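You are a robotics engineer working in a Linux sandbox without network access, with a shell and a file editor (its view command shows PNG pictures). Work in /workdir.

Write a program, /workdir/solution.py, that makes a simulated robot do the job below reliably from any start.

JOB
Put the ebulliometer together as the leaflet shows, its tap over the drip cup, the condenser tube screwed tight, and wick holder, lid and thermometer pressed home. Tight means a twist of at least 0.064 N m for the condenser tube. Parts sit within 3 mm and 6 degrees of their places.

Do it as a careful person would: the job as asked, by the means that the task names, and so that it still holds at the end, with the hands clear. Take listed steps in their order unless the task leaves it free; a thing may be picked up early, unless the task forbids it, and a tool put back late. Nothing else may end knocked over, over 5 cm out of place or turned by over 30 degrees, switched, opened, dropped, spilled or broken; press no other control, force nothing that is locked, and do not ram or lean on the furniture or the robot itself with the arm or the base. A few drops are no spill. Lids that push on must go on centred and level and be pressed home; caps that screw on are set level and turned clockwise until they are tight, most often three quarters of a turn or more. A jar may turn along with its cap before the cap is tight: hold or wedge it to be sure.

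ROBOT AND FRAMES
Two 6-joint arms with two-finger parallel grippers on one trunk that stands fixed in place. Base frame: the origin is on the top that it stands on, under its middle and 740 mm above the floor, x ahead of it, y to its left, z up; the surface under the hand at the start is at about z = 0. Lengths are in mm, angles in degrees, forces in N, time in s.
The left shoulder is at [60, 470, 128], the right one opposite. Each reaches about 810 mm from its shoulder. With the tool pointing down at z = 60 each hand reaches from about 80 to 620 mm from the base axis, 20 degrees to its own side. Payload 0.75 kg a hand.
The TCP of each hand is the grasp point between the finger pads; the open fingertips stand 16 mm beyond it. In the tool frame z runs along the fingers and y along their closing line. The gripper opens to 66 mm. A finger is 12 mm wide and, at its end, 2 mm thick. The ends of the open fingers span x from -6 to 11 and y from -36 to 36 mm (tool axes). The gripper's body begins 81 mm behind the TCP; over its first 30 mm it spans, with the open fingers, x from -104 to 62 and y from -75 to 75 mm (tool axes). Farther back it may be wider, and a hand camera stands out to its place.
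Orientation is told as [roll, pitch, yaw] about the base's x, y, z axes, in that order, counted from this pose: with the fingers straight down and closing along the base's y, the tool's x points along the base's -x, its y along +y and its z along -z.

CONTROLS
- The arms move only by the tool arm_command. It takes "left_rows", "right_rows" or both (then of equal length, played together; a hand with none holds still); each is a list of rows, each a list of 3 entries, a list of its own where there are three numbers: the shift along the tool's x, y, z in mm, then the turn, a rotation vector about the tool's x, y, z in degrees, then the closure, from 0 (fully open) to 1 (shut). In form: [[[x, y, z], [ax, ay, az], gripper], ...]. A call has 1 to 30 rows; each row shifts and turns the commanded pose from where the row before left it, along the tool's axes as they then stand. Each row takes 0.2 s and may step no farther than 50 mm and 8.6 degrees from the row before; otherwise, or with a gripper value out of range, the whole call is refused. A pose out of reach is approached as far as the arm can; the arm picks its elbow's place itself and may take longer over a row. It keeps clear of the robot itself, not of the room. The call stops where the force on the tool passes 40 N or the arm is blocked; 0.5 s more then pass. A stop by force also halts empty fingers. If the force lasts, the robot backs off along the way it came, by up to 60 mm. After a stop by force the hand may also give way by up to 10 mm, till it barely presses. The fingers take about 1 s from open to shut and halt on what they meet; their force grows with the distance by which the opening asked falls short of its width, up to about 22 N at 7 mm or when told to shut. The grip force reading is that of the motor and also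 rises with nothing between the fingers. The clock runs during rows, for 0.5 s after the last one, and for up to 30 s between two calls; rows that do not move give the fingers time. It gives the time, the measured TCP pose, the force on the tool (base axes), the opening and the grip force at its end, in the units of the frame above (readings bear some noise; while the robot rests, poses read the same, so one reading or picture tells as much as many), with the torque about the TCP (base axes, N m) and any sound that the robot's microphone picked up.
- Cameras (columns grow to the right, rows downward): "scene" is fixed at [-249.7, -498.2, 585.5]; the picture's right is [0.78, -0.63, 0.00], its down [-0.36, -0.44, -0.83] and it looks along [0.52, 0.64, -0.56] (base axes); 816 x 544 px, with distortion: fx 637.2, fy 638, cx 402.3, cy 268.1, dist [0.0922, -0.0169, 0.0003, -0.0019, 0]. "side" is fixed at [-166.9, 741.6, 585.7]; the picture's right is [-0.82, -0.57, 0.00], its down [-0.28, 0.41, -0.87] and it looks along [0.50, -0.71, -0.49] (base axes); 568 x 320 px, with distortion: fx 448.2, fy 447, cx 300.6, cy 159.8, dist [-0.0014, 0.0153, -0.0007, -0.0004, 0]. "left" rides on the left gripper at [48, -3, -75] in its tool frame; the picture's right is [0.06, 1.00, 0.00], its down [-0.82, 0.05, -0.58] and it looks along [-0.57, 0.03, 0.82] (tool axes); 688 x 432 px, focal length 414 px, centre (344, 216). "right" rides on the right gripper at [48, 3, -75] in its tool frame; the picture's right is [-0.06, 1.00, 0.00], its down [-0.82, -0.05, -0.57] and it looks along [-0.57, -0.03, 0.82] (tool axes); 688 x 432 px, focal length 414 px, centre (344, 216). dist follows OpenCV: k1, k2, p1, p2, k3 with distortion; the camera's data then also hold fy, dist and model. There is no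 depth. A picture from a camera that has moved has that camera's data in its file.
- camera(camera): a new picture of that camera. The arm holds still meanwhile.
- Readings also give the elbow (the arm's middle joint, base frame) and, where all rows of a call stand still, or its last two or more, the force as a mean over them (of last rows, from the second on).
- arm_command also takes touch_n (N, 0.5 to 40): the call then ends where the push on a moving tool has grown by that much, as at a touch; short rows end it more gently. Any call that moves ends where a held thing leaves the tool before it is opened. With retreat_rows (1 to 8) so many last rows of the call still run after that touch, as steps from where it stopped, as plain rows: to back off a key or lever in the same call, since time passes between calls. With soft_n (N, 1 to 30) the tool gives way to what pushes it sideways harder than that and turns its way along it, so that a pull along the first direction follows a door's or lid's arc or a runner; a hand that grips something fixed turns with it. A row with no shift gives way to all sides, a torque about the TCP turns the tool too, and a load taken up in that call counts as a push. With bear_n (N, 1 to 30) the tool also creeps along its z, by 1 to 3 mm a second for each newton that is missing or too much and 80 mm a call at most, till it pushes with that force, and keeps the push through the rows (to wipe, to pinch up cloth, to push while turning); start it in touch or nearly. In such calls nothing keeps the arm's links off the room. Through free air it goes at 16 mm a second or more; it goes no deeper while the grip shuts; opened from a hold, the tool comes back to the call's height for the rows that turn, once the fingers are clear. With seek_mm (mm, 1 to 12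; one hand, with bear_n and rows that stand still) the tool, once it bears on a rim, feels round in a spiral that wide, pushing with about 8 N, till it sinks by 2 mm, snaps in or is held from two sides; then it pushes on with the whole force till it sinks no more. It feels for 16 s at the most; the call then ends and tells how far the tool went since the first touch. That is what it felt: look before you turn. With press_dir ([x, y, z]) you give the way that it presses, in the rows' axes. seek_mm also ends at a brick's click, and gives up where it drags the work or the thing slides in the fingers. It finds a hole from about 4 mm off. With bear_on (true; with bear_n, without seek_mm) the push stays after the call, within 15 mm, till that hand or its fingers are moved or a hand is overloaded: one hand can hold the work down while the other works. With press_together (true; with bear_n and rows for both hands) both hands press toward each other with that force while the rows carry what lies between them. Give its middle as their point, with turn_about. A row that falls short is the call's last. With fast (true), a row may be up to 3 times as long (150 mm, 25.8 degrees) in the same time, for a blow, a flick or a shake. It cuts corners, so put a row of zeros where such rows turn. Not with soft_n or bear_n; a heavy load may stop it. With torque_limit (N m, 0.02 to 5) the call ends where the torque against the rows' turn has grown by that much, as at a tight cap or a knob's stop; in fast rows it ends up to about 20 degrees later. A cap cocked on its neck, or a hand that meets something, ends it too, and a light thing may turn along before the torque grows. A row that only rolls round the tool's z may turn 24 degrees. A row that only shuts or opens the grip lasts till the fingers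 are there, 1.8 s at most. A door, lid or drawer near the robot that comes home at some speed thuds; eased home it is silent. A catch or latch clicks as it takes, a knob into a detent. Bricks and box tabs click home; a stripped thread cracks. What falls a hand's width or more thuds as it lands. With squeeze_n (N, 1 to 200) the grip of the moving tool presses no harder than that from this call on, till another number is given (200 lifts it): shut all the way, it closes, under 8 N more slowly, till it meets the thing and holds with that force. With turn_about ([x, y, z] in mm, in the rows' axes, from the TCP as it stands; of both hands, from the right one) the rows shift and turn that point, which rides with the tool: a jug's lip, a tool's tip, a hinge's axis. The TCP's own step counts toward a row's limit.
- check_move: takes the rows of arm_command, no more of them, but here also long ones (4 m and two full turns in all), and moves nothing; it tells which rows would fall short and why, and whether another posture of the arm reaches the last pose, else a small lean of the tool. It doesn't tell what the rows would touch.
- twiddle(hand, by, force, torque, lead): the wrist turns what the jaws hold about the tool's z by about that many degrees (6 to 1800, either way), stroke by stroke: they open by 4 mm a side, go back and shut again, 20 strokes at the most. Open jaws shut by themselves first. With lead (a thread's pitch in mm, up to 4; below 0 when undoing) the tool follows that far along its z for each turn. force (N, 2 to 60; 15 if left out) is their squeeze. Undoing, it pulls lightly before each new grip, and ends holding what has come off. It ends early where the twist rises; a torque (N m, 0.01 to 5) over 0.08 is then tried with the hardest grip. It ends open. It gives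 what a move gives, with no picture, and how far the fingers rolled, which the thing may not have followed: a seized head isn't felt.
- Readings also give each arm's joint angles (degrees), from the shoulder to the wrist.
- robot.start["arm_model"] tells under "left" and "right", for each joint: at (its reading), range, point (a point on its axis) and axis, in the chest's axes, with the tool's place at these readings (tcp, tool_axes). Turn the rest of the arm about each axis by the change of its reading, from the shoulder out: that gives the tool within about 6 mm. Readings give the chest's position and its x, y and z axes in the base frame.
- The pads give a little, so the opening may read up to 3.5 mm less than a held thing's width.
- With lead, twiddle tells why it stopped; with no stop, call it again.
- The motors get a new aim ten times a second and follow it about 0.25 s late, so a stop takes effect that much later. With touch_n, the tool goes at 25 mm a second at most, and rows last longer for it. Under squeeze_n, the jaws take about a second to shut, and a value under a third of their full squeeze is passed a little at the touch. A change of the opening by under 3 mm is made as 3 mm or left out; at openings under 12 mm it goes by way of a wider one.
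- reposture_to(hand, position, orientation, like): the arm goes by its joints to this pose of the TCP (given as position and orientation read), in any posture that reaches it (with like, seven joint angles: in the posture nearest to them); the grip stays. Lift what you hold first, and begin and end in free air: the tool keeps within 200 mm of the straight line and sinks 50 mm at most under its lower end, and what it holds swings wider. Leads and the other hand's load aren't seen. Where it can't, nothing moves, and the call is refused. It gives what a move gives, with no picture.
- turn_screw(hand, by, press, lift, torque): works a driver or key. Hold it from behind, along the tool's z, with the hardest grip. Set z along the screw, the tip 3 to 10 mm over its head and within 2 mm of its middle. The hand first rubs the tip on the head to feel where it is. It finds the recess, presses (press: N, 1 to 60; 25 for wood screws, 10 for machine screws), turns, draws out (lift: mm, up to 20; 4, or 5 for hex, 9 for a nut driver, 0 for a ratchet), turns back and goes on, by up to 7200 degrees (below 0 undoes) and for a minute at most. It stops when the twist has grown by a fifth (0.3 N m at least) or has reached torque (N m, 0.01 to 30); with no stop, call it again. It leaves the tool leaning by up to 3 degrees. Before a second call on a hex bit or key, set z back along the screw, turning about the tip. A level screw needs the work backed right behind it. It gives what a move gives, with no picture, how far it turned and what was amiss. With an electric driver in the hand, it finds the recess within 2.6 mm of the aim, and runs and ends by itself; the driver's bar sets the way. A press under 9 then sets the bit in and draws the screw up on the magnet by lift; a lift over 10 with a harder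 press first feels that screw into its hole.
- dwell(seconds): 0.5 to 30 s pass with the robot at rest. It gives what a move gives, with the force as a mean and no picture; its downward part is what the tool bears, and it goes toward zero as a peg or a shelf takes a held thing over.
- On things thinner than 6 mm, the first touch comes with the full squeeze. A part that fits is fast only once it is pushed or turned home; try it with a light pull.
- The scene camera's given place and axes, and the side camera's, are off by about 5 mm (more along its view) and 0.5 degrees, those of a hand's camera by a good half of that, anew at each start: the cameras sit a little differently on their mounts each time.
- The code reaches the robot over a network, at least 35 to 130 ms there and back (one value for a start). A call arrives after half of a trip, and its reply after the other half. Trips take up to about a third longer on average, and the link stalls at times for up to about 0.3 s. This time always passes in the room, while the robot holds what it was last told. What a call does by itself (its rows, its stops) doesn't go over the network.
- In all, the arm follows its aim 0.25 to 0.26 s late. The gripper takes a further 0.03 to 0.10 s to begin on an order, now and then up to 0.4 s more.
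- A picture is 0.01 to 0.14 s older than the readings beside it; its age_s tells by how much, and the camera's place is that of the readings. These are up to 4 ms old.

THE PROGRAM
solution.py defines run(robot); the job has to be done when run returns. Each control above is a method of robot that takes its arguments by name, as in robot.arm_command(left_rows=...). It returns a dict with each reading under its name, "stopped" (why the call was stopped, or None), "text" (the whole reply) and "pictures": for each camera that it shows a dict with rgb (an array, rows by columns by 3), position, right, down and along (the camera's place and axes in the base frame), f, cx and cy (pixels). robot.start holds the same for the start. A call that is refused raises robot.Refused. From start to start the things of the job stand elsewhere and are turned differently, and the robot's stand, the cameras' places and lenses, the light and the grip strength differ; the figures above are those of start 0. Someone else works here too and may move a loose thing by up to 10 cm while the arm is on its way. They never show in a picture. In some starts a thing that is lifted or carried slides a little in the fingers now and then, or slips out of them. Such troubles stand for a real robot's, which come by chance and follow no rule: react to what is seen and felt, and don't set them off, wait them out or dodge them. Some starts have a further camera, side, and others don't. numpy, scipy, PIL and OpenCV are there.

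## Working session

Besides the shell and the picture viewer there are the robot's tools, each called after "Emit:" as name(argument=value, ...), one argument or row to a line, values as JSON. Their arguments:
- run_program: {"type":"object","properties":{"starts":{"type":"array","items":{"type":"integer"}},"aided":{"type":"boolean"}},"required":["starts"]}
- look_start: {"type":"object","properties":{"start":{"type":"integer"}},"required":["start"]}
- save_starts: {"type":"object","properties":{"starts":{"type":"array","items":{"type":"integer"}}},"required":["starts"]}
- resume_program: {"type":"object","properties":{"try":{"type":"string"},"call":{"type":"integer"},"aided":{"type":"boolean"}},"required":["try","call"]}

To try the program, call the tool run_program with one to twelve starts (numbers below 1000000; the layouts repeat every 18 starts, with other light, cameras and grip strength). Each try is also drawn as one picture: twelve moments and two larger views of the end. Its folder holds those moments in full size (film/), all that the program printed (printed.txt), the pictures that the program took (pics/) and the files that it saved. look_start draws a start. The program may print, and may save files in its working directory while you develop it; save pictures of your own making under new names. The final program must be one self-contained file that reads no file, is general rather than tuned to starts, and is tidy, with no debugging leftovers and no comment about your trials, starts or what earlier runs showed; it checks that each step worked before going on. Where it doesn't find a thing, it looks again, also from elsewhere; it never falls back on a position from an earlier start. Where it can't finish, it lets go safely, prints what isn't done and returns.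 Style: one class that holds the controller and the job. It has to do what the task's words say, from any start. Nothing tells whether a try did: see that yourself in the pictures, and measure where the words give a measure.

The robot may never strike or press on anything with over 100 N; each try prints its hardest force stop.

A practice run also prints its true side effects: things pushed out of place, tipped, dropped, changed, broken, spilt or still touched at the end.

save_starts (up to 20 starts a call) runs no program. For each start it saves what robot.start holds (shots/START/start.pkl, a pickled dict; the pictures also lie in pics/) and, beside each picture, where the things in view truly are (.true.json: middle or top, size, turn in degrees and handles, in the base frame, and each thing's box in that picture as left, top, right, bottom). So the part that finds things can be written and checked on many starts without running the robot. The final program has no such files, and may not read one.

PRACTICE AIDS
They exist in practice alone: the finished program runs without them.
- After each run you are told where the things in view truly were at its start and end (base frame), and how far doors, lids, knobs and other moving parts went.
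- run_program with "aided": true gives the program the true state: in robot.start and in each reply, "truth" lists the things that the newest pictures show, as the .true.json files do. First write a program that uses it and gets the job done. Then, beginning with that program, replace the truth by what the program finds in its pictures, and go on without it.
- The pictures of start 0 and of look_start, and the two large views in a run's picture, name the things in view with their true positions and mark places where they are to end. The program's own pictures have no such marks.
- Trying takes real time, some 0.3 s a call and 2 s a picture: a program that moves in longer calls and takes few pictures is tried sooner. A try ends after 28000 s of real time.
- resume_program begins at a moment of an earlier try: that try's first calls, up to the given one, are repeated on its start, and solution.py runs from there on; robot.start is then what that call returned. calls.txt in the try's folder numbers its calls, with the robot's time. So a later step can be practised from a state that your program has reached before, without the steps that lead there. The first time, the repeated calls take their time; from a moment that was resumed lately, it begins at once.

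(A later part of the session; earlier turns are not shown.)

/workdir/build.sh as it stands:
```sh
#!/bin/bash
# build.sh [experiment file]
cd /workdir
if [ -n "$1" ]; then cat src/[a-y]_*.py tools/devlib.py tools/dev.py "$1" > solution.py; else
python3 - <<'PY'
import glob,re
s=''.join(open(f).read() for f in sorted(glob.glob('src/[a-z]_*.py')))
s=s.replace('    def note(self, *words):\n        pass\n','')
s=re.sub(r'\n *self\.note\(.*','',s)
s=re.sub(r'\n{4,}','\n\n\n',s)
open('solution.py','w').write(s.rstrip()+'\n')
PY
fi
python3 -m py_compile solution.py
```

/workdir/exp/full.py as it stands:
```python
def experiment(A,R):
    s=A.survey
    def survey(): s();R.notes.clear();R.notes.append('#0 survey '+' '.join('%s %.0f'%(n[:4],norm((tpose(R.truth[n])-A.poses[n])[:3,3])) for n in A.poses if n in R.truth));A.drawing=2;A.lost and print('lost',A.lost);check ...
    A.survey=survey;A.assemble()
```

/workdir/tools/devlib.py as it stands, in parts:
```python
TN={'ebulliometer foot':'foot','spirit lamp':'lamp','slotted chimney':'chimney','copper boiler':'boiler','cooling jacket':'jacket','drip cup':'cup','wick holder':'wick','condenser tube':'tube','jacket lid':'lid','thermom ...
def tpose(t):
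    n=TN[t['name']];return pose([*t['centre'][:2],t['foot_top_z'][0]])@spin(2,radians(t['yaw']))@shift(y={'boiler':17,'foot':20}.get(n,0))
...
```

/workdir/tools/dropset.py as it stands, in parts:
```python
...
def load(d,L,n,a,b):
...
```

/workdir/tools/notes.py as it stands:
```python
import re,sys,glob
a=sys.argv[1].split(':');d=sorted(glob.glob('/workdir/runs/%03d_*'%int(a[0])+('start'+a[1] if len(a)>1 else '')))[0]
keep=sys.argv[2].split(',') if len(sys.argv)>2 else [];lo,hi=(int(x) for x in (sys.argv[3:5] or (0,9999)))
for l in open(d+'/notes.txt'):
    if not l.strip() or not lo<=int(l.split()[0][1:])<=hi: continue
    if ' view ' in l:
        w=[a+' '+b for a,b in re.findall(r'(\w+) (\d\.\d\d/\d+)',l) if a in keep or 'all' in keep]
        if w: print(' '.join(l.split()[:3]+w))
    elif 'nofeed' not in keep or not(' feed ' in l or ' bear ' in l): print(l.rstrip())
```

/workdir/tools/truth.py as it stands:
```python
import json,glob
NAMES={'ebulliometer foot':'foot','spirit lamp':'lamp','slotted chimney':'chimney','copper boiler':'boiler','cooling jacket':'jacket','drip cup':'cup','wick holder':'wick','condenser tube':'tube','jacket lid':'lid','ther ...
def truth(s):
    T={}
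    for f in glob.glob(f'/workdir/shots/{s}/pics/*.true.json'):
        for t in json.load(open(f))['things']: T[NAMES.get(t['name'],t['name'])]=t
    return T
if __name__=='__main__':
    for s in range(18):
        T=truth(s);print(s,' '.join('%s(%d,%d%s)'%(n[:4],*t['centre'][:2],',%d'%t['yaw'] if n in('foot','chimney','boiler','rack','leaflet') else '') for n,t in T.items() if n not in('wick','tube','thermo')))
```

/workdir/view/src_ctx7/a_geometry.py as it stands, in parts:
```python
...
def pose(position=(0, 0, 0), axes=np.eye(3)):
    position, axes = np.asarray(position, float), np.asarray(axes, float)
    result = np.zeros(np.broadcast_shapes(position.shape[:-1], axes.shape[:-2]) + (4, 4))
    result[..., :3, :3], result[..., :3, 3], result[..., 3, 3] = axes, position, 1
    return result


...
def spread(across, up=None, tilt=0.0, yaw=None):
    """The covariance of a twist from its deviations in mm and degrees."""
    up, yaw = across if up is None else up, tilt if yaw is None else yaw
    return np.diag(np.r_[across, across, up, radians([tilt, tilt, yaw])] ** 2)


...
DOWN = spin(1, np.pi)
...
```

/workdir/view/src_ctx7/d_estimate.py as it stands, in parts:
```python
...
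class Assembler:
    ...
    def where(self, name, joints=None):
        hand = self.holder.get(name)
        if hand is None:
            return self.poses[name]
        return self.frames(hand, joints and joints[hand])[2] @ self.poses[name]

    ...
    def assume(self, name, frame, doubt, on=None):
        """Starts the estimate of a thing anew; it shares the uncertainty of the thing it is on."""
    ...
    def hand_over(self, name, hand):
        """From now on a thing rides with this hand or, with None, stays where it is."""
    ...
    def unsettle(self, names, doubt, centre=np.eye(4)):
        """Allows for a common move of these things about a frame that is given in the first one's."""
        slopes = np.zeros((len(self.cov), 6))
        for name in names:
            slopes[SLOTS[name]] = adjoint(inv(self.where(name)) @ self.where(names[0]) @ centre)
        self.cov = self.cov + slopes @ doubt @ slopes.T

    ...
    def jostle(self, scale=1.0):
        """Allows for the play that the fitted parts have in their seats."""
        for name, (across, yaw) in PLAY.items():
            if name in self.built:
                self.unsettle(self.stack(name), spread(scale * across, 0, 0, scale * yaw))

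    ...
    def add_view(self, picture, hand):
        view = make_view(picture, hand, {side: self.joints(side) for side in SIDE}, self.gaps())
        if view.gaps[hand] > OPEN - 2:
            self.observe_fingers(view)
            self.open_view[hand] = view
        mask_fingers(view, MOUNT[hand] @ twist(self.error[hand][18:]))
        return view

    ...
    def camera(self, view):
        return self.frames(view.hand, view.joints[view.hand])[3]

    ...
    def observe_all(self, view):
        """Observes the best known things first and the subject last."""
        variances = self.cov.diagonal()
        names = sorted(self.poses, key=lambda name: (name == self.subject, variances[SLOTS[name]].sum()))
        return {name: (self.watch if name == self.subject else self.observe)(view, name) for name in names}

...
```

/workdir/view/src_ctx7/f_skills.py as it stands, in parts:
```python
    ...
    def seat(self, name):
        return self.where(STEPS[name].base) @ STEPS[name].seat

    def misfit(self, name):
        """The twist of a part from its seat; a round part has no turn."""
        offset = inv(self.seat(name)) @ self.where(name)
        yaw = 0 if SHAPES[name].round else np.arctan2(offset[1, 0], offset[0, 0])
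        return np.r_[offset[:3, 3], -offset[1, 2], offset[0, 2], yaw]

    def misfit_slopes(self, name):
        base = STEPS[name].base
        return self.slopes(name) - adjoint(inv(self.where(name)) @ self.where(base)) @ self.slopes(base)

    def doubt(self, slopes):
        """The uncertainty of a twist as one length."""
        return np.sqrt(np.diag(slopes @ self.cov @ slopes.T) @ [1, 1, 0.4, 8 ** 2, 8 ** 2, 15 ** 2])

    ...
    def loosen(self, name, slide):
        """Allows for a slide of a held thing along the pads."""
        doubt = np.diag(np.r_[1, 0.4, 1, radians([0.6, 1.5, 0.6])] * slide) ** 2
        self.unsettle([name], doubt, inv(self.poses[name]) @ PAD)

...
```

View /workdir/view/sheet.png

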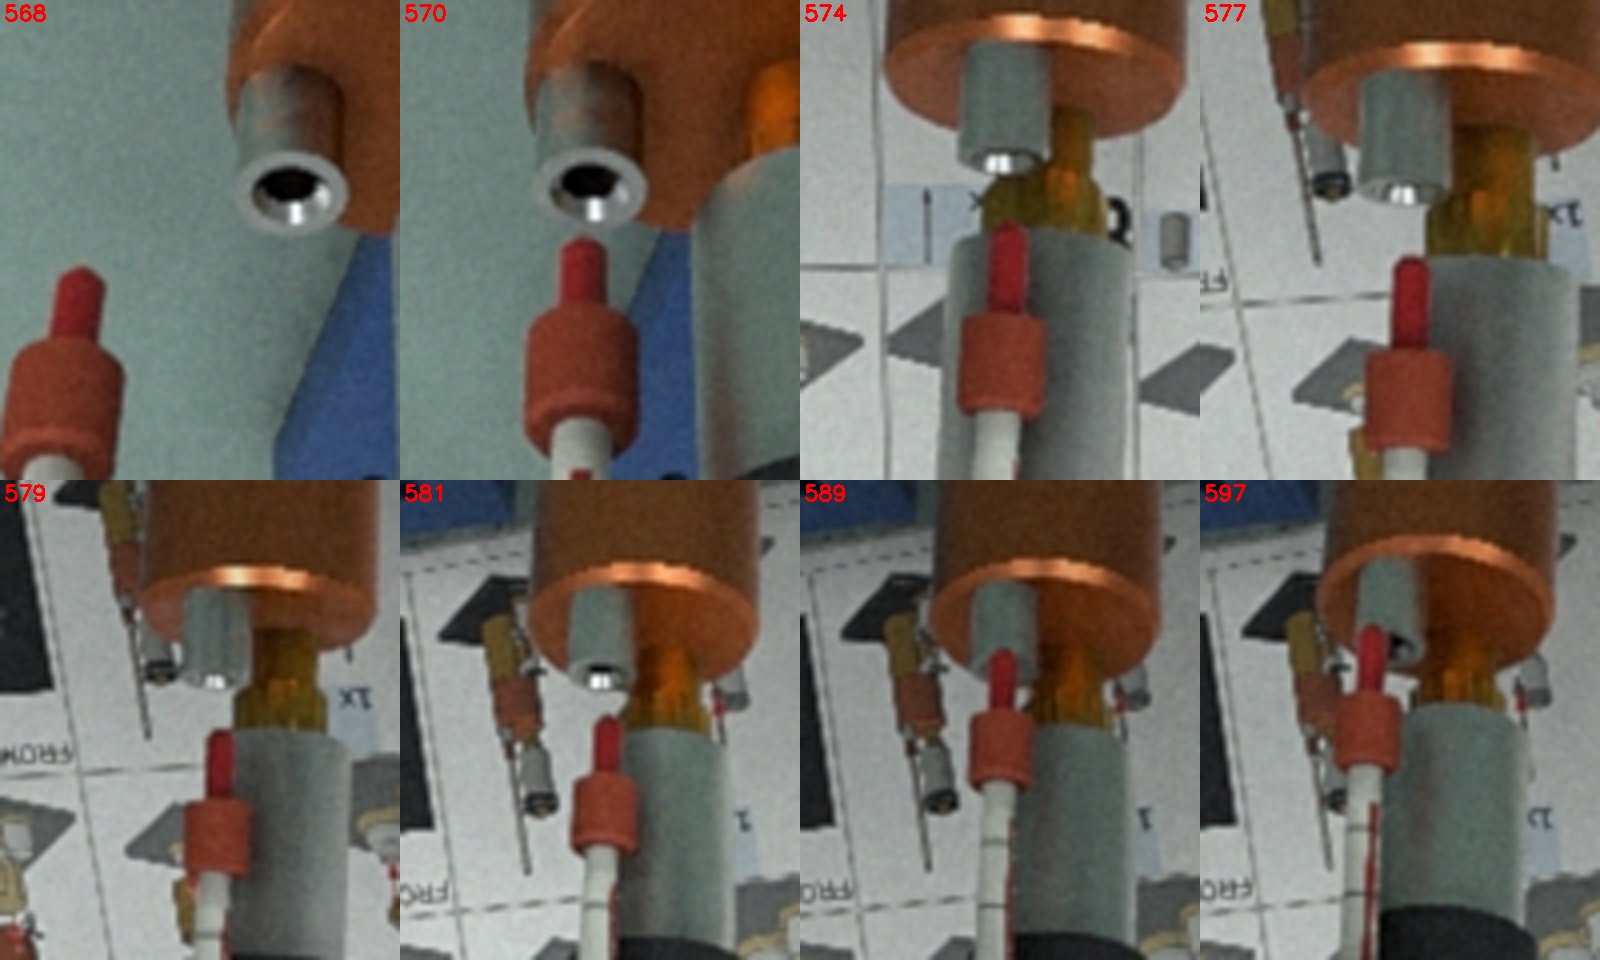

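```bash
cd /workdir && ./build.sh exp/full.py && cat tools/dev.py | head -120; grep -n "self.note" src/*.py
```

```text
# ======== development harness
import pickle as _pk, time as _time, traceback as _tb, sys as _sys, os as _os
np.set_printoptions(precision=1,suppress=True,linewidth=200)
class Logged:
    def __init__(s,robot): s.r=robot;s.start=robot.start;s.Refused=robot.Refused;s.log=[('start',{},robot.start)];s.truth={};s.note(robot.start);s.base=0;s.notes=[]
    def note(s,r):
        for t in r.get('truth') or []:
            if t['name'] in TN: s.truth[TN[t['name']]]=t
    def __getattr__(s,k):
        def call(**a):
            r=getattr(s.r,k)(**a);s.note(r);c=dict(r)
            if c.get('pictures'): c['pictures']={h:{**p,'rgb':cv2.imencode('.png',p['rgb'])[1]} for h,p in c['pictures'].items()}
            s.log.append((k,a,c))
            if r.get('stopped') or r.get('heard'): s.notes.append('#%d STOP %s HEARD %s'%(s.n(),r.get('stopped'),r.get('heard')))
            return r
        return call
    def n(s): return s.base+len(s.log)-1
    def save(s): _pk.dump(s.log,open('log.pkl','wb'));open('notes.txt','w').write('\n'.join(s.notes)+'\n')
def state_of(A):
    return _pk.dumps({k:v for k,v in vars(A).items() if k not in('robot','reading') and not callable(v)})
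def checkpoint(A,label):
    R=A.robot;open('state_%d.pkl'%R.n(),'wb').write(state_of(A));R.notes.append('#%d CHECKPOINT %s'%(R.n(),label))
def resume(A,path):
    vars(A).update(_pk.load(open('/workdir/runs/'+path,'rb')));A.robot.base=int(path.split('_')[-1][:-4])
def true_misfit(R,n):
    b=STEPS[n].base
    if n not in R.truth or b not in R.truth: return ''
    o=inv(tpose(R.truth[b])@STEPS[n].seat)@tpose(R.truth[n]);d=(tpose(R.truth[n])-tpose(R.truth[b])@STEPS[n].seat)[:3,3]
    return 'T%s tilt %s yaw %.0f'%(d,R.truth[n]['tilt'],np.degrees(np.arctan2(o[1,0],o[0,0])))
def note(A,what,n,x=None):
    if what=='CHECKPOINT': return checkpoint(A,str(A.built))
    R=A.robot;h=A.holder.get(n);s='#%d %.0fs %s %s '%(R.n(),_time.time()-R.t0,what,n)
    if what=='plan': s+='%s lean %.0f price %.1f way %s'%(x.hand,np.degrees(np.arctan2(x.grip[2,0],-x.grip[2,2])),x.price,x.way) if x.price<np.inf else 'NONE'
    elif n in STEPS and n in A.poses and STEPS[n].base in A.poses:
        m=A.misfit(n);s+='w%s a%s sd %.2f '%(A.seat(n)[:3,:3]@m[:3],np.degrees(m[3:]),A.doubt(A.misfit_slopes(n)))
        if what in('feed','bear'): s+='x %.1f '%x
        else: s+=true_misfit(R,n)+(' '+(x if isinstance(x,str) else str(np.round(x,2).tolist())) if x is not None else '')
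        if h: s+=' F%s gap %.1f'%(np.array(A.reading.get(h+'_mean force') or A.reading[h+'_contact_force']),A.gap(h))
    else: s+=str(x)
    R.notes.append(s);open('notes.txt','w').write('\n'.join(R.notes)+'\n')
Assembler.note=note
_obs=Assembler.observe_all
def observe_all(A,v):
    f=_obs(A,v);R=A.robot
    if isinstance(R,Logged):
        R.notes.append('#%d   view %s '%(R.n(),v.hand[0])+' '.join('%s %.2f/%d'%(n[:4],x.support,x.count) for n,x in f.items() if x))
        if getattr(A,'drawing',0):
            R.records.append((len(R.log)-1,v.hand,v.joints,v.gaps,{h:e.copy() for h,e in A.error.items()},dict(A.poses),dict(A.holder),{n:x.support for n,x in f.items() if x}))
    return f
Assembler.observe_all=observe_all
def run(robot):
    R=Logged(robot);A=Assembler(R);R.t0=_time.time();R.records=[]
    try: experiment(A,R)
    except Exception: _tb.print_exc(file=_sys.stdout)
    finally:
        R.save();_pk.dump(R.records,open('records.pkl','wb'))
src/e_motion.py:212:            self.note("refind", name, evidence)
src/f_skills.py:158:        self.note("plan", name, plan)
src/f_skills.py:226:            self.note("feed", name, behind)
src/f_skills.py:251:            self.note("bear", name, force)
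src/f_skills.py:269:        self.note("arrived", name)
src/f_skills.py:275:            self.note("hover", name)
src/f_skills.py:281:            self.note("fed", name)
src/f_skills.py:286:                self.note("pressed", name)
src/f_skills.py:329:        self.note("released", name)
src/f_skills.py:380:            self.note("stroke", "tube", (twisting, self.wrist(hand)))
src/f_skills.py:388:                self.note("snug", "tube", (twisting, self.wrist(hand)))
src/f_skills.py:403:            self.note("back", "boiler", (*aside, np.degrees(turn)))
src/f_skills.py:420:        self.note("plan", "tube", plan)
src/f_skills.py:427:        self.note("screwed", "chimney", (*self.boiler_offset()[0], np.degrees(self.boiler_offset()[1])))
src/f_skills.py:440:        self.note("tap", "boiler", (*self.boiler_offset()[0], np.degrees(self.boiler_offset()[1])))
src/f_skills.py:446:            self.note("tap", "boiler", (*self.boiler_offset()[0], np.degrees(self.boiler_offset()[1])))
src/f_skills.py:484:                self.note("TROUBLE", "", trouble)
src/f_skills.py:497:            self.note("CHECKPOINT", "")
```

Emit:
run_program(
  starts=[107,104,111,101],
  aided=true,
)

```text
start 107: the program ran to its end; ended at 844 s after 568 calls; force stops 0; side effects: none; picture: runs/025_start107/film.png
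truly, at the start (base frame, mm): ebulliometer foot middle [345.0, 58.0, 13.0], turned -179.0 degrees; spirit lamp middle [516.0, 288.0, 17.0], turned 105.0 degrees; slotted chimney middle [20.0, 203.0, 38.0], turned 121.0 degrees; copper boiler middle [301.0, 392.0, 47.0], turned 104.0 degrees; cooling jacket middle [108.0, 155.0, 31.0], turned -140.0 degrees; drip cup middle [385.0, 210.0, 19.0], turned 15.0 degrees; wick holder middle [394.0, -73.0, 38.0], turned -101.0 degrees; condenser tube middle [382.0, -137.0, 74.0], turned -101.0 degrees; jacket lid middle [135.0, -144.0, 7.0], turned -117.0 degrees; thermometer middle [370.0, -201.0, 105.0], turned -101.0 degrees; thermometer holder middle [382.0, -137.0, 17.0], turned -101.0 degrees; ebulliometer leaflet middle [569.0, -10.0, 133.0], turned -95.0 degrees
truly, at the end (base frame, mm): ebulliometer foot middle [345.0, 58.0, 13.0], turned -179.0 degrees; spirit lamp middle [346.0, 36.0, 32.0], turned 70.0 degrees; slotted chimney middle [345.0, 38.0, 53.0], turned 177.0 degrees; copper boiler middle [345.0, 56.0, 119.0], turned -180.0 degrees; cooling jacket middle [358.0, 38.0, 204.0], turned -74.0 degrees; drip cup middle [345.0, 100.0, 34.0], turned 37.0 degrees; wick holder middle [346.0, 36.0, 53.0], turned -43.0 degrees; condenser tube middle [358.0, 39.0, 199.0], turned -75.0 degrees; jacket lid middle [358.0, 38.0, 234.0], turned -72.0 degrees; thermometer middle [326.0, 38.0, 236.0], turned -90.0 degrees
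Trying again: the lamp does not show where it was.
The ebulliometer is assembled.

start 104: the program ran to its end; ended at 845 s after 557 calls; force stops 0; side effects: none; picture: runs/025_start104/film.png
truly, at the start (base frame, mm): ebulliometer foot middle [267.0, -84.0, 13.0], turned -179.0 degrees; spirit lamp middle [184.0, 40.0, 17.0], turned -154.0 degrees; slotted chimney middle [107.0, 211.0, 38.0], turned -150.0 degrees; copper boiler middle [332.0, 178.0, 47.0], turned -139.0 degrees; cooling jacket middle [116.0, -231.0, 31.0], turned 41.0 degrees; drip cup middle [441.0, 178.0, 19.0], turned 105.0 degrees; wick holder middle [418.0, -213.0, 38.0], turned -116.0 degrees; condenser tube middle [390.0, -272.0, 74.0], turned -116.0 degrees; jacket lid middle [273.0, -267.0, 7.0], turned 78.0 degrees; thermometer middle [361.0, -330.0, 105.0], turned -116.0 degrees; thermometer holder middle [390.0, -272.0, 17.0], turned -116.0 degrees; ebulliometer leaflet middle [644.0, 12.0, 133.0], turned -85.0 degrees
truly, at the end (base frame, mm): ebulliometer foot middle [267.0, -84.0, 13.0], turned -179.0 degrees; spirit lamp middle [268.0, -103.0, 32.0], turned -121.0 degrees; slotted chimney middle [268.0, -104.0, 53.0], turned -179.0 degrees; copper boiler middle [267.0, -85.0, 119.0], turned -179.0 degrees; cooling jacket middle [281.0, -101.0, 204.0], turned 152.0 degrees; drip cup middle [266.0, -43.0, 34.0], turned 107.0 degrees; wick holder middle [268.0, -103.0, 53.0], turned 62.0 degrees; condenser tube middle [280.0, -102.0, 199.0], turned -59.0 degrees; jacket lid middle [281.0, -101.0, 234.0], turned -177.0 degrees; thermometer middle [248.0, -103.0, 236.0], turned 32.0 degrees; thermometer holder middle [388.0, -275.0, 17.0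], turned -116.0 degrees
The ebulliometer is assembled.

start 111: the program ran to its end; ended at 858 s after 578 calls; force stops 0; side effects: none; picture: runs/025_start111/film.png
truly, at the start (base frame, mm): ebulliometer foot middle [86.0, -221.0, 13.0], turned 31.0 degrees; spirit lamp middle [399.0, 134.0, 17.0], turned 35.0 degrees; slotted chimney middle [267.0, 260.0, 38.0], turned -65.0 degrees; copper boiler middle [284.0, 170.0, 47.0], turned 87.0 degrees; cooling jacket middle [398.0, -199.0, 31.0], turned 82.0 degrees; drip cup middle [39.0, 80.0, 19.0], turned 114.0 degrees; wick holder middle [289.0, -172.0, 38.0], turned -94.0 degrees; condenser tube middle [285.0, -237.0, 74.0], turned -94.0 degrees; jacket lid middle [199.0, -60.0, 7.0], turned 53.0 degrees; thermometer middle [281.0, -302.0, 105.0], turned -94.0 degrees; ebulliometer leaflet middle [551.0, 31.0, 133.0], turned -92.0 degrees; thermometer holder middle [285.0, -237.0, 17.0], turned -94.0 degrees
truly, at the end (base frame, mm): ebulliometer foot middle [86.0, -221.0, 13.0], turned 30.0 degrees; spirit lamp middle [75.0, -202.0, 32.0], turned 5.0 degrees; slotted chimney middle [76.0, -204.0, 53.0], turned 27.0 degrees; copper boiler middle [83.0, -220.0, 119.0], turned 30.0 degrees; cooling jacket middle [63.0, -211.0, 204.0], turned -104.0 degrees; drip cup middle [107.0, -257.0, 34.0], turned -105.0 degrees; condenser tube middle [64.0, -212.0, 199.0], turned 105.0 degrees; jacket lid middle [63.0, -211.0, 234.0], turned 72.0 degrees; thermometer middle [92.0, -196.0, 236.0], turned -59.0 degrees; thermometer holder middle [285.0, -239.0, 17.0], turned -94.0 degrees
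The ebulliometer is assembled.

start 101: the program ran to its end; ended at 929 s after 617 calls; force stops 0; side effects: none; picture: runs/025_start101/film.png
truly, at the start (base frame, mm): ebulliometer foot middle [345.0, 61.0, 13.0], turned -177.0 degrees; spirit lamp middle [426.0, 327.0, 17.0], turned 154.0 degrees; slotted chimney middle [187.0, 166.0, 38.0], turned -133.0 degrees; copper boiler middle [349.0, 279.0, 47.0], turned -172.0 degrees; cooling jacket middle [199.0, -37.0, 31.0], turned 147.0 degrees; drip cup middle [257.0, 287.0, 19.0], turned -86.0 degrees; wick holder middle [447.0, -102.0, 38.0], turned -108.0 degrees; condenser tube middle [427.0, -164.0, 74.0], turned -108.0 degrees; jacket lid middle [128.0, -145.0, 7.0], turned -25.0 degrees; thermometer middle [407.0, -226.0, 105.0], turned -108.0 degrees; thermometer holder middle [427.0, -164.0, 17.0], turned -108.0 degrees; ebulliometer leaflet middle [626.0, 197.0, 133.0], turned -82.0 degrees
truly, at the end (base frame, mm): ebulliometer foot middle [345.0, 61.0, 13.0], turned -177.0 degrees; spirit lamp middle [346.0, 42.0, 32.0], turned 97.0 degrees; slotted chimney middle [345.0, 40.0, 53.0], turned 178.0 degrees; copper boiler middle [346.0, 58.0, 119.0], turned -177.0 degrees; cooling jacket middle [360.0, 42.0, 204.0], turned 129.0 degrees; drip cup middle [344.0, 102.0, 34.0], turned 4.0 degrees; wick holder middle [346.0, 42.0, 53.0], turned -45.0 degrees; condenser tube middle [360.0, 42.0, 199.0], turned -71.0 degrees; jacket lid middle [360.0, 42.0, 234.0], turned -108.0 degrees; thermometer middle [328.0, 41.0, 236.0], turned -66.0 degrees
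Trying again: the left arm was stopped: stopped in row 1 (left hand): the held thing left the tool; the commanded pose is now the measured one.
Trying again: the left arm was stopped: stopped in row 8 (left hand): the held thing left the tool; the commanded pose is now the measured one.
The ebulliometer is assembled.
```

```bash
cd /workdir && grep -n CHECKPOINT runs/025_start107/notes.txt | tail -4; python3 tools/notes.py 25:107 ther,boil,jack 495 570; cat runs/024_start107/pics/574_left.json; sed -n 255,335p src/f_skills.py
```

```text
254:#464 CHECKPOINT ['foot', 'lamp', 'cup', 'wick', 'chimney', 'boiler', 'tube', 'jacket']
288:#513 CHECKPOINT ['foot', 'lamp', 'cup', 'wick', 'chimney', 'boiler', 'tube', 'jacket', 'lid']
321:#561 CHECKPOINT ['foot', 'lamp', 'cup', 'wick', 'chimney', 'boiler', 'tube', 'jacket', 'lid', 'thermometer']
325:#567 CHECKPOINT ['foot', 'lamp', 'cup', 'wick', 'chimney', 'boiler', 'tube', 'jacket', 'lid', 'thermometer']
#495 673s feed lid w[-1.1 -0.3 21. ] a[-0.1  0.2  0. ] sd 0.73 x 1.1  F[-2.1  3.8 -1.6] gap 41.4
#496 673s feed lid w[ 0.5  0.5 20.4] a[-0.   0.1  0. ] sd 0.73 x 3.5  F[ 4.8 -6.3  3. ] gap 41.4
#497 674s feed lid w[ 0.7  0.  17.9] a[-0.   0.1  0. ] sd 0.72 x 4.0  F[ 4.2 -6.7  4.1] gap 41.4
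#498 674s feed lid w[ 1.   0.1 10. ] a[-0.   0.1  0. ] sd 0.72 x 0.0  F[ 6.  -8.5  3. ] gap 41.4
#499 675s feed lid w[-0.6 -0.4  6.1] a[-0.3 -0.2  0. ] sd 0.72 x 0.0  F[ 6.2 -9.2  4. ] gap 41.4
#500 676s feed lid w[-0.4 -0.4  3.9] a[-0.3 -0.2  0. ] sd 0.72 x 0.8  F[ 6.9 -7.4  3.5] gap 41.4
#501 677s feed lid w[-0.1 -0.4  1.6] a[-0.2 -0.3  0. ] sd 0.72 x 1.5  F[ 7.  -9.2  3.7] gap 41.4
#502 678s feed lid w[-0.  -0.6  1.5] a[ 0.  -0.5  0. ] sd 0.72 x 4.5  F[ 5.  -7.   5.5] gap 41.4
#503 680s bear lid w[ 1.1 -1.7  1.6] a[ 0.4 -0.8  0. ] sd 0.72 x 8.0  F[ 4.8 -5.4  6.1] gap 41.4
#504 view r boil 0.63/110 jack 0.66/46
#504 680s fed lid w[ 0.4 -0.8  1.5] a[ 0.3 -0.5  0. ] sd 1.02 T[0.  0.  0.7] tilt 1 yaw 2 F[ 4.8 -5.4  6.1] gap 41.4
#505 682s bear lid w[ 1.  -0.9  1.5] a[ 0.5 -0.6  0. ] sd 1.02 x 12.0  F[ 0.5 -0.6  5.4] gap 41.4
#506 STOP None HEARD snap
#506 684s bear lid w[ 1.1 -0.2  0.2] a[ 0.5 -0.2  0. ] sd 1.02 x 16.0  F[ 1.3 -1.2 16.5] gap 41.4
#507 view r boil 0.65/106 jack 0.63/46
#507 684s pressed lid w[ 0.7 -0.1  0.1] a[0.2 0.2 0. ] sd 1.05 T[ 0.   0.  -0.3] tilt 0 yaw 2 F[ 1.3 -1.2 16.5] gap 41.4
#508 686s bear lid w[1.1 0.1 0.3] a[ 0.  -0.1  0. ] sd 1.05 x 2.0  F[-3.5  4.3 -0.8] gap 41.4
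#509 687s bear lid w[0.3 0.2 0.2] a[0.1 0.3 0. ] sd 1.05 x 0.0  F[-1.   1.3  2.8] gap 41.4
#513 view r boil 0.62/106 jack 0.88/47
#513 690s released lid w[-0.1  0.  -0. ] a[ 0. -0.  0.] sd 0.46 T[ 0.   0.  -0.3] tilt 0 yaw 2
#513 CHECKPOINT ['foot', 'lamp', 'cup', 'wick', 'chimney', 'boiler', 'tube', 'jacket', 'lid']
#513 690s plan thermometer right lean -60 price 1.7 way [  0.   0. -55.]
#517 view r boil 0.63/178 jack 0.79/51 ther 0.77/49
#522 view r jack 0.75/47 boil 0.67/120 ther 0.89/48
#530 view r ther 0.65/38
#532 view l boil 0.68/228 jack 0.76/42 ther 0.70/110
#532 709s arrived thermometer w[-28.7   0.6  40. ] a[-0.5  0.8  0. ] sd 1.06 T[-29.3   1.3  41.4] tilt 1 yaw 90 F[-4.  -4.4 -1.6] gap 5.7
#534 view l boil 0.70/227 jack 0.64/42 ther 0.75/113
#538 view l boil 0.68/243 jack 0.33/25 ther 0.66/111
#540 view l boil 0.67/246 jack 0.43/27 ther 0.77/109
#540 723s hover thermometer w[ 2.4  0.7 30.1] a[0.3 0.1 0. ] sd 0.58 T[ 2.7  1.3 30.4] tilt 0 yaw 89 F[-4.1 -4.  -1.6] gap 5.7
#541 724s feed thermometer w[ 0.3  1.1 26.7] a[-0.1 -0.3  0. ] sd 0.58 x 0.0  F[7.1 8.  2.1] gap 5.7
#542 725s feed thermometer w[-1.  -0.5 21.6] a[ 0.3 -0.6  0. ] sd 0.57 x 0.0  F[8.5 7.8 3.1] gap 5.7
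#543 725s feed thermometer w[ 1.4 -0.1 19.6] a[-0.1  0.3  0. ] sd 0.57 x 0.9  F[8.1 8.2 2.2] gap 5.7
#544 726s feed thermometer w[ 1.2 -0.9 16.2] a[0.  0.2 0. ] sd 0.57 x 0.6  F[7.7 8.5 1.9] gap 5.7
#545 727s feed thermometer w[ 0.3 -0.6 14.6] a[0.1 0.  0. ] sd 0.57 x 1.9  F[2.5 1.7 2.1] gap 5.7
#546 728s feed thermometer w[ 0.   0.3 13. ] a[-0.1 -0.   0. ] sd 0.57 x 3.4  F[3.2 2.  3.5] gap 5.7
#547 729s feed thermometer w[-0.6  2.7 11.7] a[-0.8 -0.1  0. ] sd 0.57 x 7.1  F[3.1 3.8 6.2] gap 5.7
#548 730s feed thermometer w[-0.8  2.   7.8] a[-0.8 -0.2  0. ] sd 0.57 x 6.9  F[2.6 1.  4. ] gap 5.7
#549 731s feed thermometer w[-1.1  3.   6.5] a[-1.1 -0.3  0. ] sd 0.57 x 8.5  F[2.7 2.3 7.3] gap 5.7
#550 732s feed thermometer w[-1.7  4.2  6.4] a[-1.5 -0.5  0. ] sd 0.57 x 11.5  F[4.9 2.8 9.7] gap 5.7
#551 733s bear thermometer w[0.6 2.3 5.6] a[-1.1 -0.9  0. ] sd 0.57 x 8.0  F[-2.2 -1.8  5.5] gap 5.8
#552 view l boil 0.63/224 jack 0.40/25 ther 0.77/107
#552 734s fed thermometer w[0.1 0.2 5.4] a[-0.1 -1.3  0. ] sd 1.36 T[ 2.  -1.   6.4] tilt 2 yaw 89 F[-2.2 -1.8  5.5] gap 5.8
#553 735s bear thermometer w[-0.   0.1  3.9] a[-0.2 -0.9  0. ] sd 1.36 x 12.0  F[-3.  -1.8  9. ] gap 5.8
#554 STOP None HEARD snap
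#554 737s bear thermometer w[-1.3 -0.6 -0.6] a[ 0.4 -0.6  0. ] sd 1.36 x 16.0  F[ 2.1  2.5 15.2] gap 5.7
#555 view l boil 0.71/209 jack 0.46/43 ther 0.72/93
#555 738s pressed thermometer w[ 0.1  0.5 -0.3] a[0.1 0.1 0. ] sd 1.73 T[ 0.  -1.   0.4] tilt 0 yaw 90 F[ 2.1  2.5 15.2] gap 5.7
#556 740s bear thermometer w[-0.   0.6 -0.2] a[0.1 0.  0. ] sd 1.73 x 2.0  F[-2.8 -1.5  0.4] gap 5.7
#557 741s bear thermometer w[-0.2  0.8 -0.2] a[-0.  0.  0.] sd 1.73 x 0.0  F[3.2 2.3 2.2] gap 5.7
#561 view l boil 0.70/215 jack 0.59/29 ther 0.75/114
#561 745s released thermometer w[ 0.   0.3 -0. ] a[-0.1  0.1  0. ] sd 0.44 T[ 0.  -1.   0.4] tilt 0 yaw 90
#561 CHECKPOINT ['foot', 'lamp', 'cup', 'wick', 'chimney', 'boiler', 'tube', 'jacket', 'lid', 'thermometer']
#565 view l jack 0.89/30 ther 0.64/41 boil 0.72/207
#567 view l ther 0.68/19 jack 0.78/27 boil 0.74/200
#567 753s tap boiler w[0.3 0.  0. ] a[-0.2  0.   2.8] sd 0.43 T[ 0.   1.  -0.1] tilt 0 yaw 3 [0.09, -0.7, -0.67]
#567 CHECKPOINT ['foot', 'lamp', 'cup', 'wick', 'chimney', 'boiler', 'tube', 'jacket', 'lid', 'thermometer']
{"position": [61.2, 108.0, 261.4], "right": [0.1972, 0.9803, 0.0056], "down": [0.2554, -0.057, 0.9651], "along": [0.9465, -0.1889, -0.2615], "f": 414.5, "cx": 344.0, "cy": 216.0, "age_s": 0.1}        for force in range(12, 37, 4):
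            if not self.snapped or force <= STEPS[name].press:
                self.bear(name, [force])

    def insert(self, name):
        """Lowers a held part into its seat while the other hand watches; tries anew where it sticks."""
        hand, other, rule, turn = self.holder[name], self.watcher, STEPS[name], self.turn
        self.carry(name, self.seat(name) @ rule.arrival @ turn)
        self.unsettle(self.built, spread(1.5, 0, 0, 0.7))
        if not self.inspect(other, name, 1.3):
            fit = self.look(other)["foot"]
            if fit and fit.support < GOOD_SUPPORT:
                self.lost.add("foot")
            raise RuntimeError(f"the {name} or its seat does not show")
        self.note("arrived", name)
        for aside in NUDGES:
            self.glide(hand, self.tool_for(name, self.seat(name) @ shift(z=rule.entry + 11) @ turn), pace=10)
            self.loosen(name, 0.4)
            self.look(other)
            self.inspect(other, name, 0.58)
            self.note("hover", name)
            self.snapped = False
            self.feed(name, self.seat(name) @ shift(*aside) @ turn, rule.entry)
            self.loosen(name, 1)
            self.jostle(0.7)
            self.look(other)
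            self.note("fed", name)
            if rule.press and self.misfit(name)[2] < rule.entry - 2.5:
                self.press(name)
                self.loosen(name, 1)
                self.look(other)
                self.note("pressed", name)
            if self.snapped or self.misfit(name)[2] < (1 if rule.press else rule.rest + 2.5):
                return
            self.bear(name, [0])
            self.glide(hand, shift(z=rule.entry + 11 - self.misfit(name)[2]) @ self.tool(hand), pace=8)
            self.check_grip(name)
            self.loosen(name, 1.5)
            self.jostle()
        raise RuntimeError(f"the {name} does not go in")

    def is_seated(self, name, rest=0.0):
        misfit = self.misfit(name)
        return (norm(misfit[:2]) < 3.2 and abs(misfit[2] - rest) < 2
                and norm(misfit[3:5]) < radians(5) and abs(misfit[5]) < radians(9))

    def pick_up(self, name):
        """Takes a part with a grip that suits its seat too; where there is none, by way of a stopover."""
        plan = self.plan_fitting(name, self.where(name))
        if plan.price > 20:
            price, spot, first = self.plan_stopover(name)
            if price < plan.price:
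                self.take(name, first)
                self.put_down(name, spot @ first.turn)
                plan = self.plan_fitting(name, self.where(name))
        if plan.price == np.inf:
            raise RuntimeError(f"no hand can take the {name} to its seat")
        self.turn, self.watcher = plan.turn, OTHER[plan.hand]
        self.take(name, plan)

    def fit_part(self, name):
        """Puts a part in its seat, unless an earlier attempt has done so, and makes sure of it."""
        rule, self.subject = STEPS[name], name
        self.prepare()
        if not self.snapped and (rule.press or name in self.holder or not self.is_seated(name, rule.rest)):
            if name not in self.holder:
                self.pick_up(name)
            self.insert(name)
            self.release(name)
            self.jostle()
        if self.snapped:
            self.assume(name, self.seat(name), spread(0.4, 0.2, 0.5, 0), rule.base)
        self.look(self.watcher)
        seen = self.snapped or self.inspect(self.watcher, name, 0.8, least=0) and self.is_seated(name, rule.rest)
        self.note("released", name)
        if not seen:
            self.lost.add(name)
            raise RuntimeError(f"the {name} does not show in its seat")
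        self.built.append(name)
        self.snapped = False
```

```bash
cd /workdir && cat > solution.py <<'E'
import pickle
def run(robot):
    r = robot.camera(camera="left")
    s = robot.camera(camera="scene")
    pickle.dump((robot.start, r, s), open("probe.pkl", "wb"))
    for t in r["truth"]:
        if t["name"] in ("thermometer", "copper boiler"): print(t)
E
```

```text
(no output)
```

Emit:
resume_program(
  try="024_start107",
  call=523,
  aided=true,
)

```text
start 107: the program ran to its end; ended at 760 s after 2 calls; force stops 0; side effects: eb thermometer is still touched; picture: runs/026_start107/film.png
truly, at the start (base frame, mm): ebulliometer foot middle [345.0, 58.0, 13.0], turned -179.0 degrees; spirit lamp middle [516.0, 288.0, 17.0], turned 105.0 degrees; slotted chimney middle [20.0, 203.0, 38.0], turned 121.0 degrees; copper boiler middle [301.0, 392.0, 47.0], turned 104.0 degrees; cooling jacket middle [108.0, 155.0, 31.0], turned -140.0 degrees; drip cup middle [385.0, 210.0, 19.0], turned 15.0 degrees; wick holder middle [394.0, -73.0, 38.0], turned -101.0 degrees; condenser tube middle [382.0, -137.0, 74.0], turned -101.0 degrees; jacket lid middle [135.0, -144.0, 7.0], turned -117.0 degrees; thermometer middle [370.0, -201.0, 105.0], turned -101.0 degrees; thermometer holder middle [382.0, -137.0, 17.0], turned -101.0 degrees; ebulliometer leaflet middle [569.0, -10.0, 133.0], turned -95.0 degrees
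truly, at the end (base frame, mm): ebulliometer foot middle [345.0, 58.0, 13.0], turned -179.0 degrees; spirit lamp middle [347.0, 38.0, 32.0], turned 70.0 degrees; slotted chimney middle [346.0, 38.0, 53.0], turned -180.0 degrees; copper boiler middle [345.0, 56.0, 119.0], turned -177.0 degrees; cooling jacket middle [360.0, 39.0, 204.0], turned -75.0 degrees; drip cup middle [344.0, 99.0, 34.0], turned 36.0 degrees; wick holder middle [347.0, 38.0, 53.0], turned -45.0 degrees; condenser tube middle [359.0, 39.0, 199.0], turned -42.0 degrees; jacket lid middle [360.0, 39.0, 234.0], turned -84.0 degrees; thermometer middle [327.0, 39.0, 266.0], turned -177.0 degrees; ebulliometer leaflet middle [569.0, -10.0, 133.0], turned -95.0 degrees; thermometer holder middle [381.0, -139.0, 17.0], turned -101.0 degrees
{'name': 'copper boiler', 'centre': [345.0, 56.0, 119.0], 'size': [59.0, 93.0, 93.0], 'yaw': -177.0, 'tilt': 0, 'foot_top_z': [72.0, 165.0]}
{'name': 'thermometer', 'centre': [327.0, 39.0, 266.0], 'size': [15.0, 15.0, 178.0], 'yaw': -177.0, 'tilt': 1, 'foot_top_z': [177.0, 355.0]}
```

Emit:
resume_program(
  try="024_start107",
  call=533,
  aided=true,
)

```text
start 107: the program ran to its end; ended at 774 s after 2 calls; force stops 0; side effects: eb thermometer is still touched; picture: runs/027_start107/film.png
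truly, at the start (base frame, mm): ebulliometer foot middle [345.0, 58.0, 13.0], turned -179.0 degrees; spirit lamp middle [516.0, 288.0, 17.0], turned 105.0 degrees; slotted chimney middle [20.0, 203.0, 38.0], turned 121.0 degrees; copper boiler middle [301.0, 392.0, 47.0], turned 104.0 degrees; cooling jacket middle [108.0, 155.0, 31.0], turned -140.0 degrees; drip cup middle [385.0, 210.0, 19.0], turned 15.0 degrees; wick holder middle [394.0, -73.0, 38.0], turned -101.0 degrees; condenser tube middle [382.0, -137.0, 74.0], turned -101.0 degrees; jacket lid middle [135.0, -144.0, 7.0], turned -117.0 degrees; thermometer middle [370.0, -201.0, 105.0], turned -101.0 degrees; thermometer holder middle [382.0, -137.0, 17.0], turned -101.0 degrees; ebulliometer leaflet middle [569.0, -10.0, 133.0], turned -95.0 degrees
truly, at the end (base frame, mm): ebulliometer foot middle [345.0, 58.0, 13.0], turned -179.0 degrees; slotted chimney middle [346.0, 38.0, 53.0], turned -180.0 degrees; copper boiler middle [345.0, 56.0, 119.0], turned -177.0 degrees; cooling jacket middle [360.0, 39.0, 204.0], turned -75.0 degrees; drip cup middle [344.0, 99.0, 34.0], turned 36.0 degrees; condenser tube middle [359.0, 39.0, 199.0], turned -42.0 degrees; jacket lid middle [360.0, 39.0, 234.0], turned -84.0 degrees; thermometer middle [328.0, 39.0, 266.0], turned -177.0 degrees; ebulliometer leaflet middle [569.0, -10.0, 133.0], turned -95.0 degrees; thermometer holder middle [381.0, -139.0, 17.0], turned -101.0 degrees
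{'name': 'copper boiler', 'centre': [345.0, 56.0, 119.0], 'size': [59.0, 93.0, 93.0], 'yaw': -177.0, 'tilt': 0, 'foot_top_z': [72.0, 165.0]}
{'name': 'thermometer', 'centre': [328.0, 39.0, 266.0], 'size': [15.0, 15.0, 178.0], 'yaw': -177.0, 'tilt': 1, 'foot_top_z': [177.0, 355.0]}
```

Emit:
resume_program(
  try="024_start107",
  call=541,
  aided=true,
)

```text
start 107: the program ran to its end; ended at 781 s after 2 calls; force stops 0; side effects: eb thermometer is still touched; picture: runs/028_start107/film.png
truly, at the start (base frame, mm): ebulliometer foot middle [345.0, 58.0, 13.0], turned -179.0 degrees; spirit lamp middle [516.0, 288.0, 17.0], turned 105.0 degrees; slotted chimney middle [20.0, 203.0, 38.0], turned 121.0 degrees; copper boiler middle [301.0, 392.0, 47.0], turned 104.0 degrees; cooling jacket middle [108.0, 155.0, 31.0], turned -140.0 degrees; drip cup middle [385.0, 210.0, 19.0], turned 15.0 degrees; wick holder middle [394.0, -73.0, 38.0], turned -101.0 degrees; condenser tube middle [382.0, -137.0, 74.0], turned -101.0 degrees; jacket lid middle [135.0, -144.0, 7.0], turned -117.0 degrees; thermometer middle [370.0, -201.0, 105.0], turned -101.0 degrees; thermometer holder middle [382.0, -137.0, 17.0], turned -101.0 degrees; ebulliometer leaflet middle [569.0, -10.0, 133.0], turned -95.0 degrees
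truly, at the end (base frame, mm): ebulliometer foot middle [345.0, 58.0, 13.0], turned -179.0 degrees; slotted chimney middle [346.0, 38.0, 53.0], turned -180.0 degrees; copper boiler middle [345.0, 56.0, 119.0], turned -177.0 degrees; cooling jacket middle [359.0, 39.0, 204.0], turned -75.0 degrees; drip cup middle [344.0, 99.0, 34.0], turned 36.0 degrees; condenser tube middle [359.0, 40.0, 199.0], turned -42.0 degrees; jacket lid middle [359.0, 39.0, 234.0], turned -84.0 degrees; thermometer middle [326.0, 40.0, 254.0], turned -177.0 degrees; ebulliometer leaflet middle [569.0, -10.0, 133.0], turned -95.0 degrees; thermometer holder middle [381.0, -139.0, 17.0], turned -101.0 degrees
{'name': 'copper boiler', 'centre': [345.0, 56.0, 119.0], 'size': [59.0, 93.0, 93.0], 'yaw': -177.0, 'tilt': 0, 'foot_top_z': [72.0, 165.0]}
{'name': 'thermometer', 'centre': [326.0, 40.0, 254.0], 'size': [15.0, 15.0, 178.0], 'yaw': -177.0, 'tilt': 5, 'foot_top_z': [164.0, 343.0]}
```

```bash
cd /workdir && cat tools/devlib.py | head -40; cat > tools/r107.py <<'E'
exec(open('/workdir/tools/core.py').read())
import json
st,r,s=pickle.load(open('runs/027_start107/probe.pkl','rb'))
Assembler.note=lambda *a:None
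def campose(p): return pose(p['position'],np.array([p['right'],p['down'],p['along']]).T)
def toolpose(r,h): return pose(r[h+'_position'],Rotation.from_euler('xyz',r[h+'_orientation'],degrees=True).as_matrix())@DOWN
G=inv(toolpose(r,'left'))@campose(r['pictures']['left'])
def fresh(seed=0):
    A=Assembler(SimpleNamespace(start=dict(r)))
    vars(A).update(pickle.load(open('runs/025_start107/state_513.pkl','rb')));A.reading=dict(r);A.rng=np.random.default_rng(seed)
    T={TN[t['name']]:tpose(t) for t in r['truth']+s['truth'] if t['name'] in TN}
    A.subject='thermometer';A.assume('thermometer',pose(T['thermometer'][:3,3]),spread(0.5,0.5,0.5,0));A.hand_over('thermometer','right');A.loosen('thermometer',1);A.jostle(2)
    A.unsettle(A.built,spread(1.5,0,0,0.7))
    return A
def view(A,n):
    p=json.load(open('runs/024_start107/pics/%d_left.json'%n));p['rgb']=cv2.imread('runs/024_start107/pics/%d_left.png'%n)[...,::-1].copy()
    t=campose(p)@inv(G)@inv(DOWN);A.reading['left_position']=t[:3,3];A.reading['left_orientation']=Rotation.from_matrix(t[:3,:3]).as_euler('xyz',degrees=True)
    return A.add_view(p,'left')
def show(A,n,f):
    m=A.misfit('thermometer');S=A.misfit_slopes('thermometer');R=A.seat('thermometer')[:3,:3];W=A.where('thermometer')[:3,:3]
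    C=(S@A.cov@S.T)[:3,:3]
    print(n,'w',R@m[:3],'a',np.degrees(m[3:5]),'doubt %.2f'%A.doubt(S),'sd',np.sqrt(np.diag(W@C@W.T)),' '.join('%s %.2f/%d'%(k[:4],x.support,x.count) for k,x in f.items() if x and k in('thermometer','boiler','jacket')))
if __name__=='__main__':
  for seed in range(3):
    A=fresh(seed);lo=A.loosen;A.loosen=lambda n,x:(print('   loosen',x),lo(n,x))
    for n in (570,574,577,579,581): show(A,n,A.observe_all(view(A,n)))
E
python3 tools/r107.py
```

```text
TN={'ebulliometer foot':'foot','spirit lamp':'lamp','slotted chimney':'chimney','copper boiler':'boiler','cooling jacket':'jacket','drip cup':'cup','wick holder':'wick','condenser tube':'tube','jacket lid':'lid','thermometer':'thermometer','thermometer holder':'rack','ebulliometer leaflet':'leaflet'}
def tpose(t):
    n=TN[t['name']];return pose([*t['centre'][:2],t['foot_top_z'][0]])@spin(2,radians(t['yaw']))@shift(y={'boiler':17,'foot':20}.get(n,0))
def draw(A,v,sc=1.5,flip=True):
    rgb=(v.colour@inv(OPPONENT.T)).clip(0,255);im=(255*(rgb[...,::-1]/255.)**.75).astype(np.uint8)
    im[~v.free,0]=np.maximum(im[~v.free,0],110);im=cv2.resize(im,None,fx=sc,fy=sc,interpolation=cv2.INTER_CUBIC);cam=A.frames(v.hand,v.joints[v.hand])[3]
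    for n in A.poses:
        M=inv(cam)@A.where(n,v.joints);P,D=A.visible_edges(v,n,M)
        for q in project(v,placed(M,P)): cv2.circle(im,tuple(np.rint(((q+.5)*sc-.5)*8).astype(int)),7,(255,0,255),-1,cv2.LINE_AA,3)
    return np.ascontiguousarray(im[::-1,::-1]) if flip else im
def sheet(ims,cols=2,out='/workdir/view/a.png'):
    ims=list(ims);ims+=[0*ims[0]]*(-len(ims)%cols);cv2.imwrite(out,np.vstack([np.hstack(ims[i:i+cols]) for i in range(0,len(ims),cols)]))Traceback (most recent call last):
  File "/workdir/tools/r107.py", line 7, in <module>
    G=inv(toolpose(r,'left'))@campose(r['pictures']['left'])
          ~~~~~~~~^^^^^^^^^^
  File "/workdir/tools/r107.py", line 6, in toolpose
    def toolpose(r,h): return pose(r[h+'_position'],Rotation.from_euler('xyz',r[h+'_orientation'],degrees=True).as_matrix())@DOWN
                                   ~^^^^^^^^^^^^^^^
KeyError: 'left_position'
```

```bash
cd /workdir && python3 - <<'E'
import pickle
st,r,s=pickle.load(open('runs/027_start107/probe.pkl','rb'))
print(st.keys(),r.keys());print(st.get('text')[:600])
st,r,s=pickle.load(open('runs/026_start107/probe.pkl','rb'))
print(st.keys())
E
```

```text
dict_keys(['stopped', 'text', 'time_s', 'left_position', 'left_orientation', 'left_contact_force', 'left_ft_torque', 'left_finger_gap', 'left_grasp_force', 'left_joint angles', 'left_elbow', 'right_position', 'right_orientation', 'right_contact_force', 'right_ft_torque', 'right_finger_gap', 'right_grasp_force', 'right_joint angles', 'right_elbow', 'chest position', 'chest axes', 'taken', 'truth', 'pictures', 'arm_model']) dict_keys(['stopped', 'text', 'taken', 'truth', 'pictures'])
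taken
dict_keys(['stopped', 'text', 'time_s', 'left_position', 'left_orientation', 'left_contact_force', 'left_ft_torque', 'left_finger_gap', 'left_grasp_force', 'left_joint angles', 'left_elbow', 'right_position', 'right_orientation', 'right_contact_force', 'right_ft_torque', 'right_finger_gap', 'right_grasp_force', 'right_joint angles', 'right_elbow', 'chest position', 'chest axes', 'taken', 'truth', 'pictures', 'arm_model'])
```

```bash
cd /workdir && sed -i "s/^Assembler.note=lambda \*a:None/Assembler.note=lambda *a:None;r={**st,**r}/" tools/r107.py && python3 tools/r107.py
```

```text
   loosen 4
570 w [-0.75  0.87 30.1 ] a [ 0.25 -0.26] doubt 1.23 sd [0.34 1.06 0.75] boil 0.73/227 jack 0.83/44 ther 0.74/110
   loosen 4
574 w [-0.81  2.08 30.13] a [-0.46 -0.25] doubt 0.58 sd [0.33 0.38 0.35] boil 0.68/241 jack 0.52/54 ther 0.74/123
   loosen 4
577 w [-0.79  2.38 30.16] a [-0.53 -0.26] doubt 0.52 sd [0.32 0.32 0.29] boil 0.64/246 jack 0.60/41 ther 0.73/123
   loosen 4
579 w [-0.82  2.5  30.19] a [-0.59 -0.23] doubt 0.49 sd [0.31 0.29 0.24] boil 0.61/246 jack 0.66/38 ther 0.63/141
   loosen 4
581 w [ 9.96 -2.68 24.56] a [1.83 3.91] doubt 1.98 sd [1.62 0.89 0.52] boil 0.65/243 jack 0.50/27 ther 0.72/138
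   loosen 4
570 w [-0.77  0.97 30.18] a [ 0.3  -0.26] doubt 1.23 sd [0.34 1.07 0.75] boil 0.73/228 jack 0.82/44 ther 0.74/110
   loosen 4
574 w [-0.82  2.06 30.1 ] a [-0.46 -0.25] doubt 0.58 sd [0.33 0.38 0.35] boil 0.68/241 jack 0.52/54 ther 0.75/123
   loosen 4
577 w [-0.8   2.38 30.14] a [-0.53 -0.27] doubt 0.52 sd [0.32 0.32 0.29] boil 0.64/246 jack 0.59/42 ther 0.73/123
   loosen 4
579 w [-0.84  2.51 30.18] a [-0.6  -0.25] doubt 0.49 sd [0.31 0.29 0.24] boil 0.61/246 jack 0.66/38 ther 0.63/141
   loosen 4
581 w [-0.84  2.63 30.24] a [-0.61 -0.25] doubt 0.47 sd [0.31 0.27 0.23] boil 0.65/243 jack 0.50/27 ther 0.60/144
   loosen 4
570 w [-0.87  0.9  30.12] a [ 0.3  -0.25] doubt 1.23 sd [0.34 1.07 0.75] boil 0.73/227 jack 0.83/44 ther 0.74/110
   loosen 4
574 w [-0.92  2.12 30.17] a [-0.47 -0.26] doubt 0.58 sd [0.33 0.38 0.35] boil 0.68/241 jack 0.52/54 ther 0.74/124
   loosen 4
577 w [-0.9   2.39 30.18] a [-0.53 -0.28] doubt 0.52 sd [0.32 0.32 0.29] boil 0.63/232 jack 0.59/42 ther 0.73/123
   loosen 4
579 w [-0.93  2.52 30.2 ] a [-0.6  -0.26] doubt 0.49 sd [0.31 0.29 0.24] boil 0.61/246 jack 0.66/38 ther 0.63/141
   loosen 4
581 w [-0.93  2.67 30.29] a [-0.62 -0.25] doubt 0.47 sd [0.31 0.27 0.23] boil 0.65/243 jack 0.50/27 ther 0.60/144
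```

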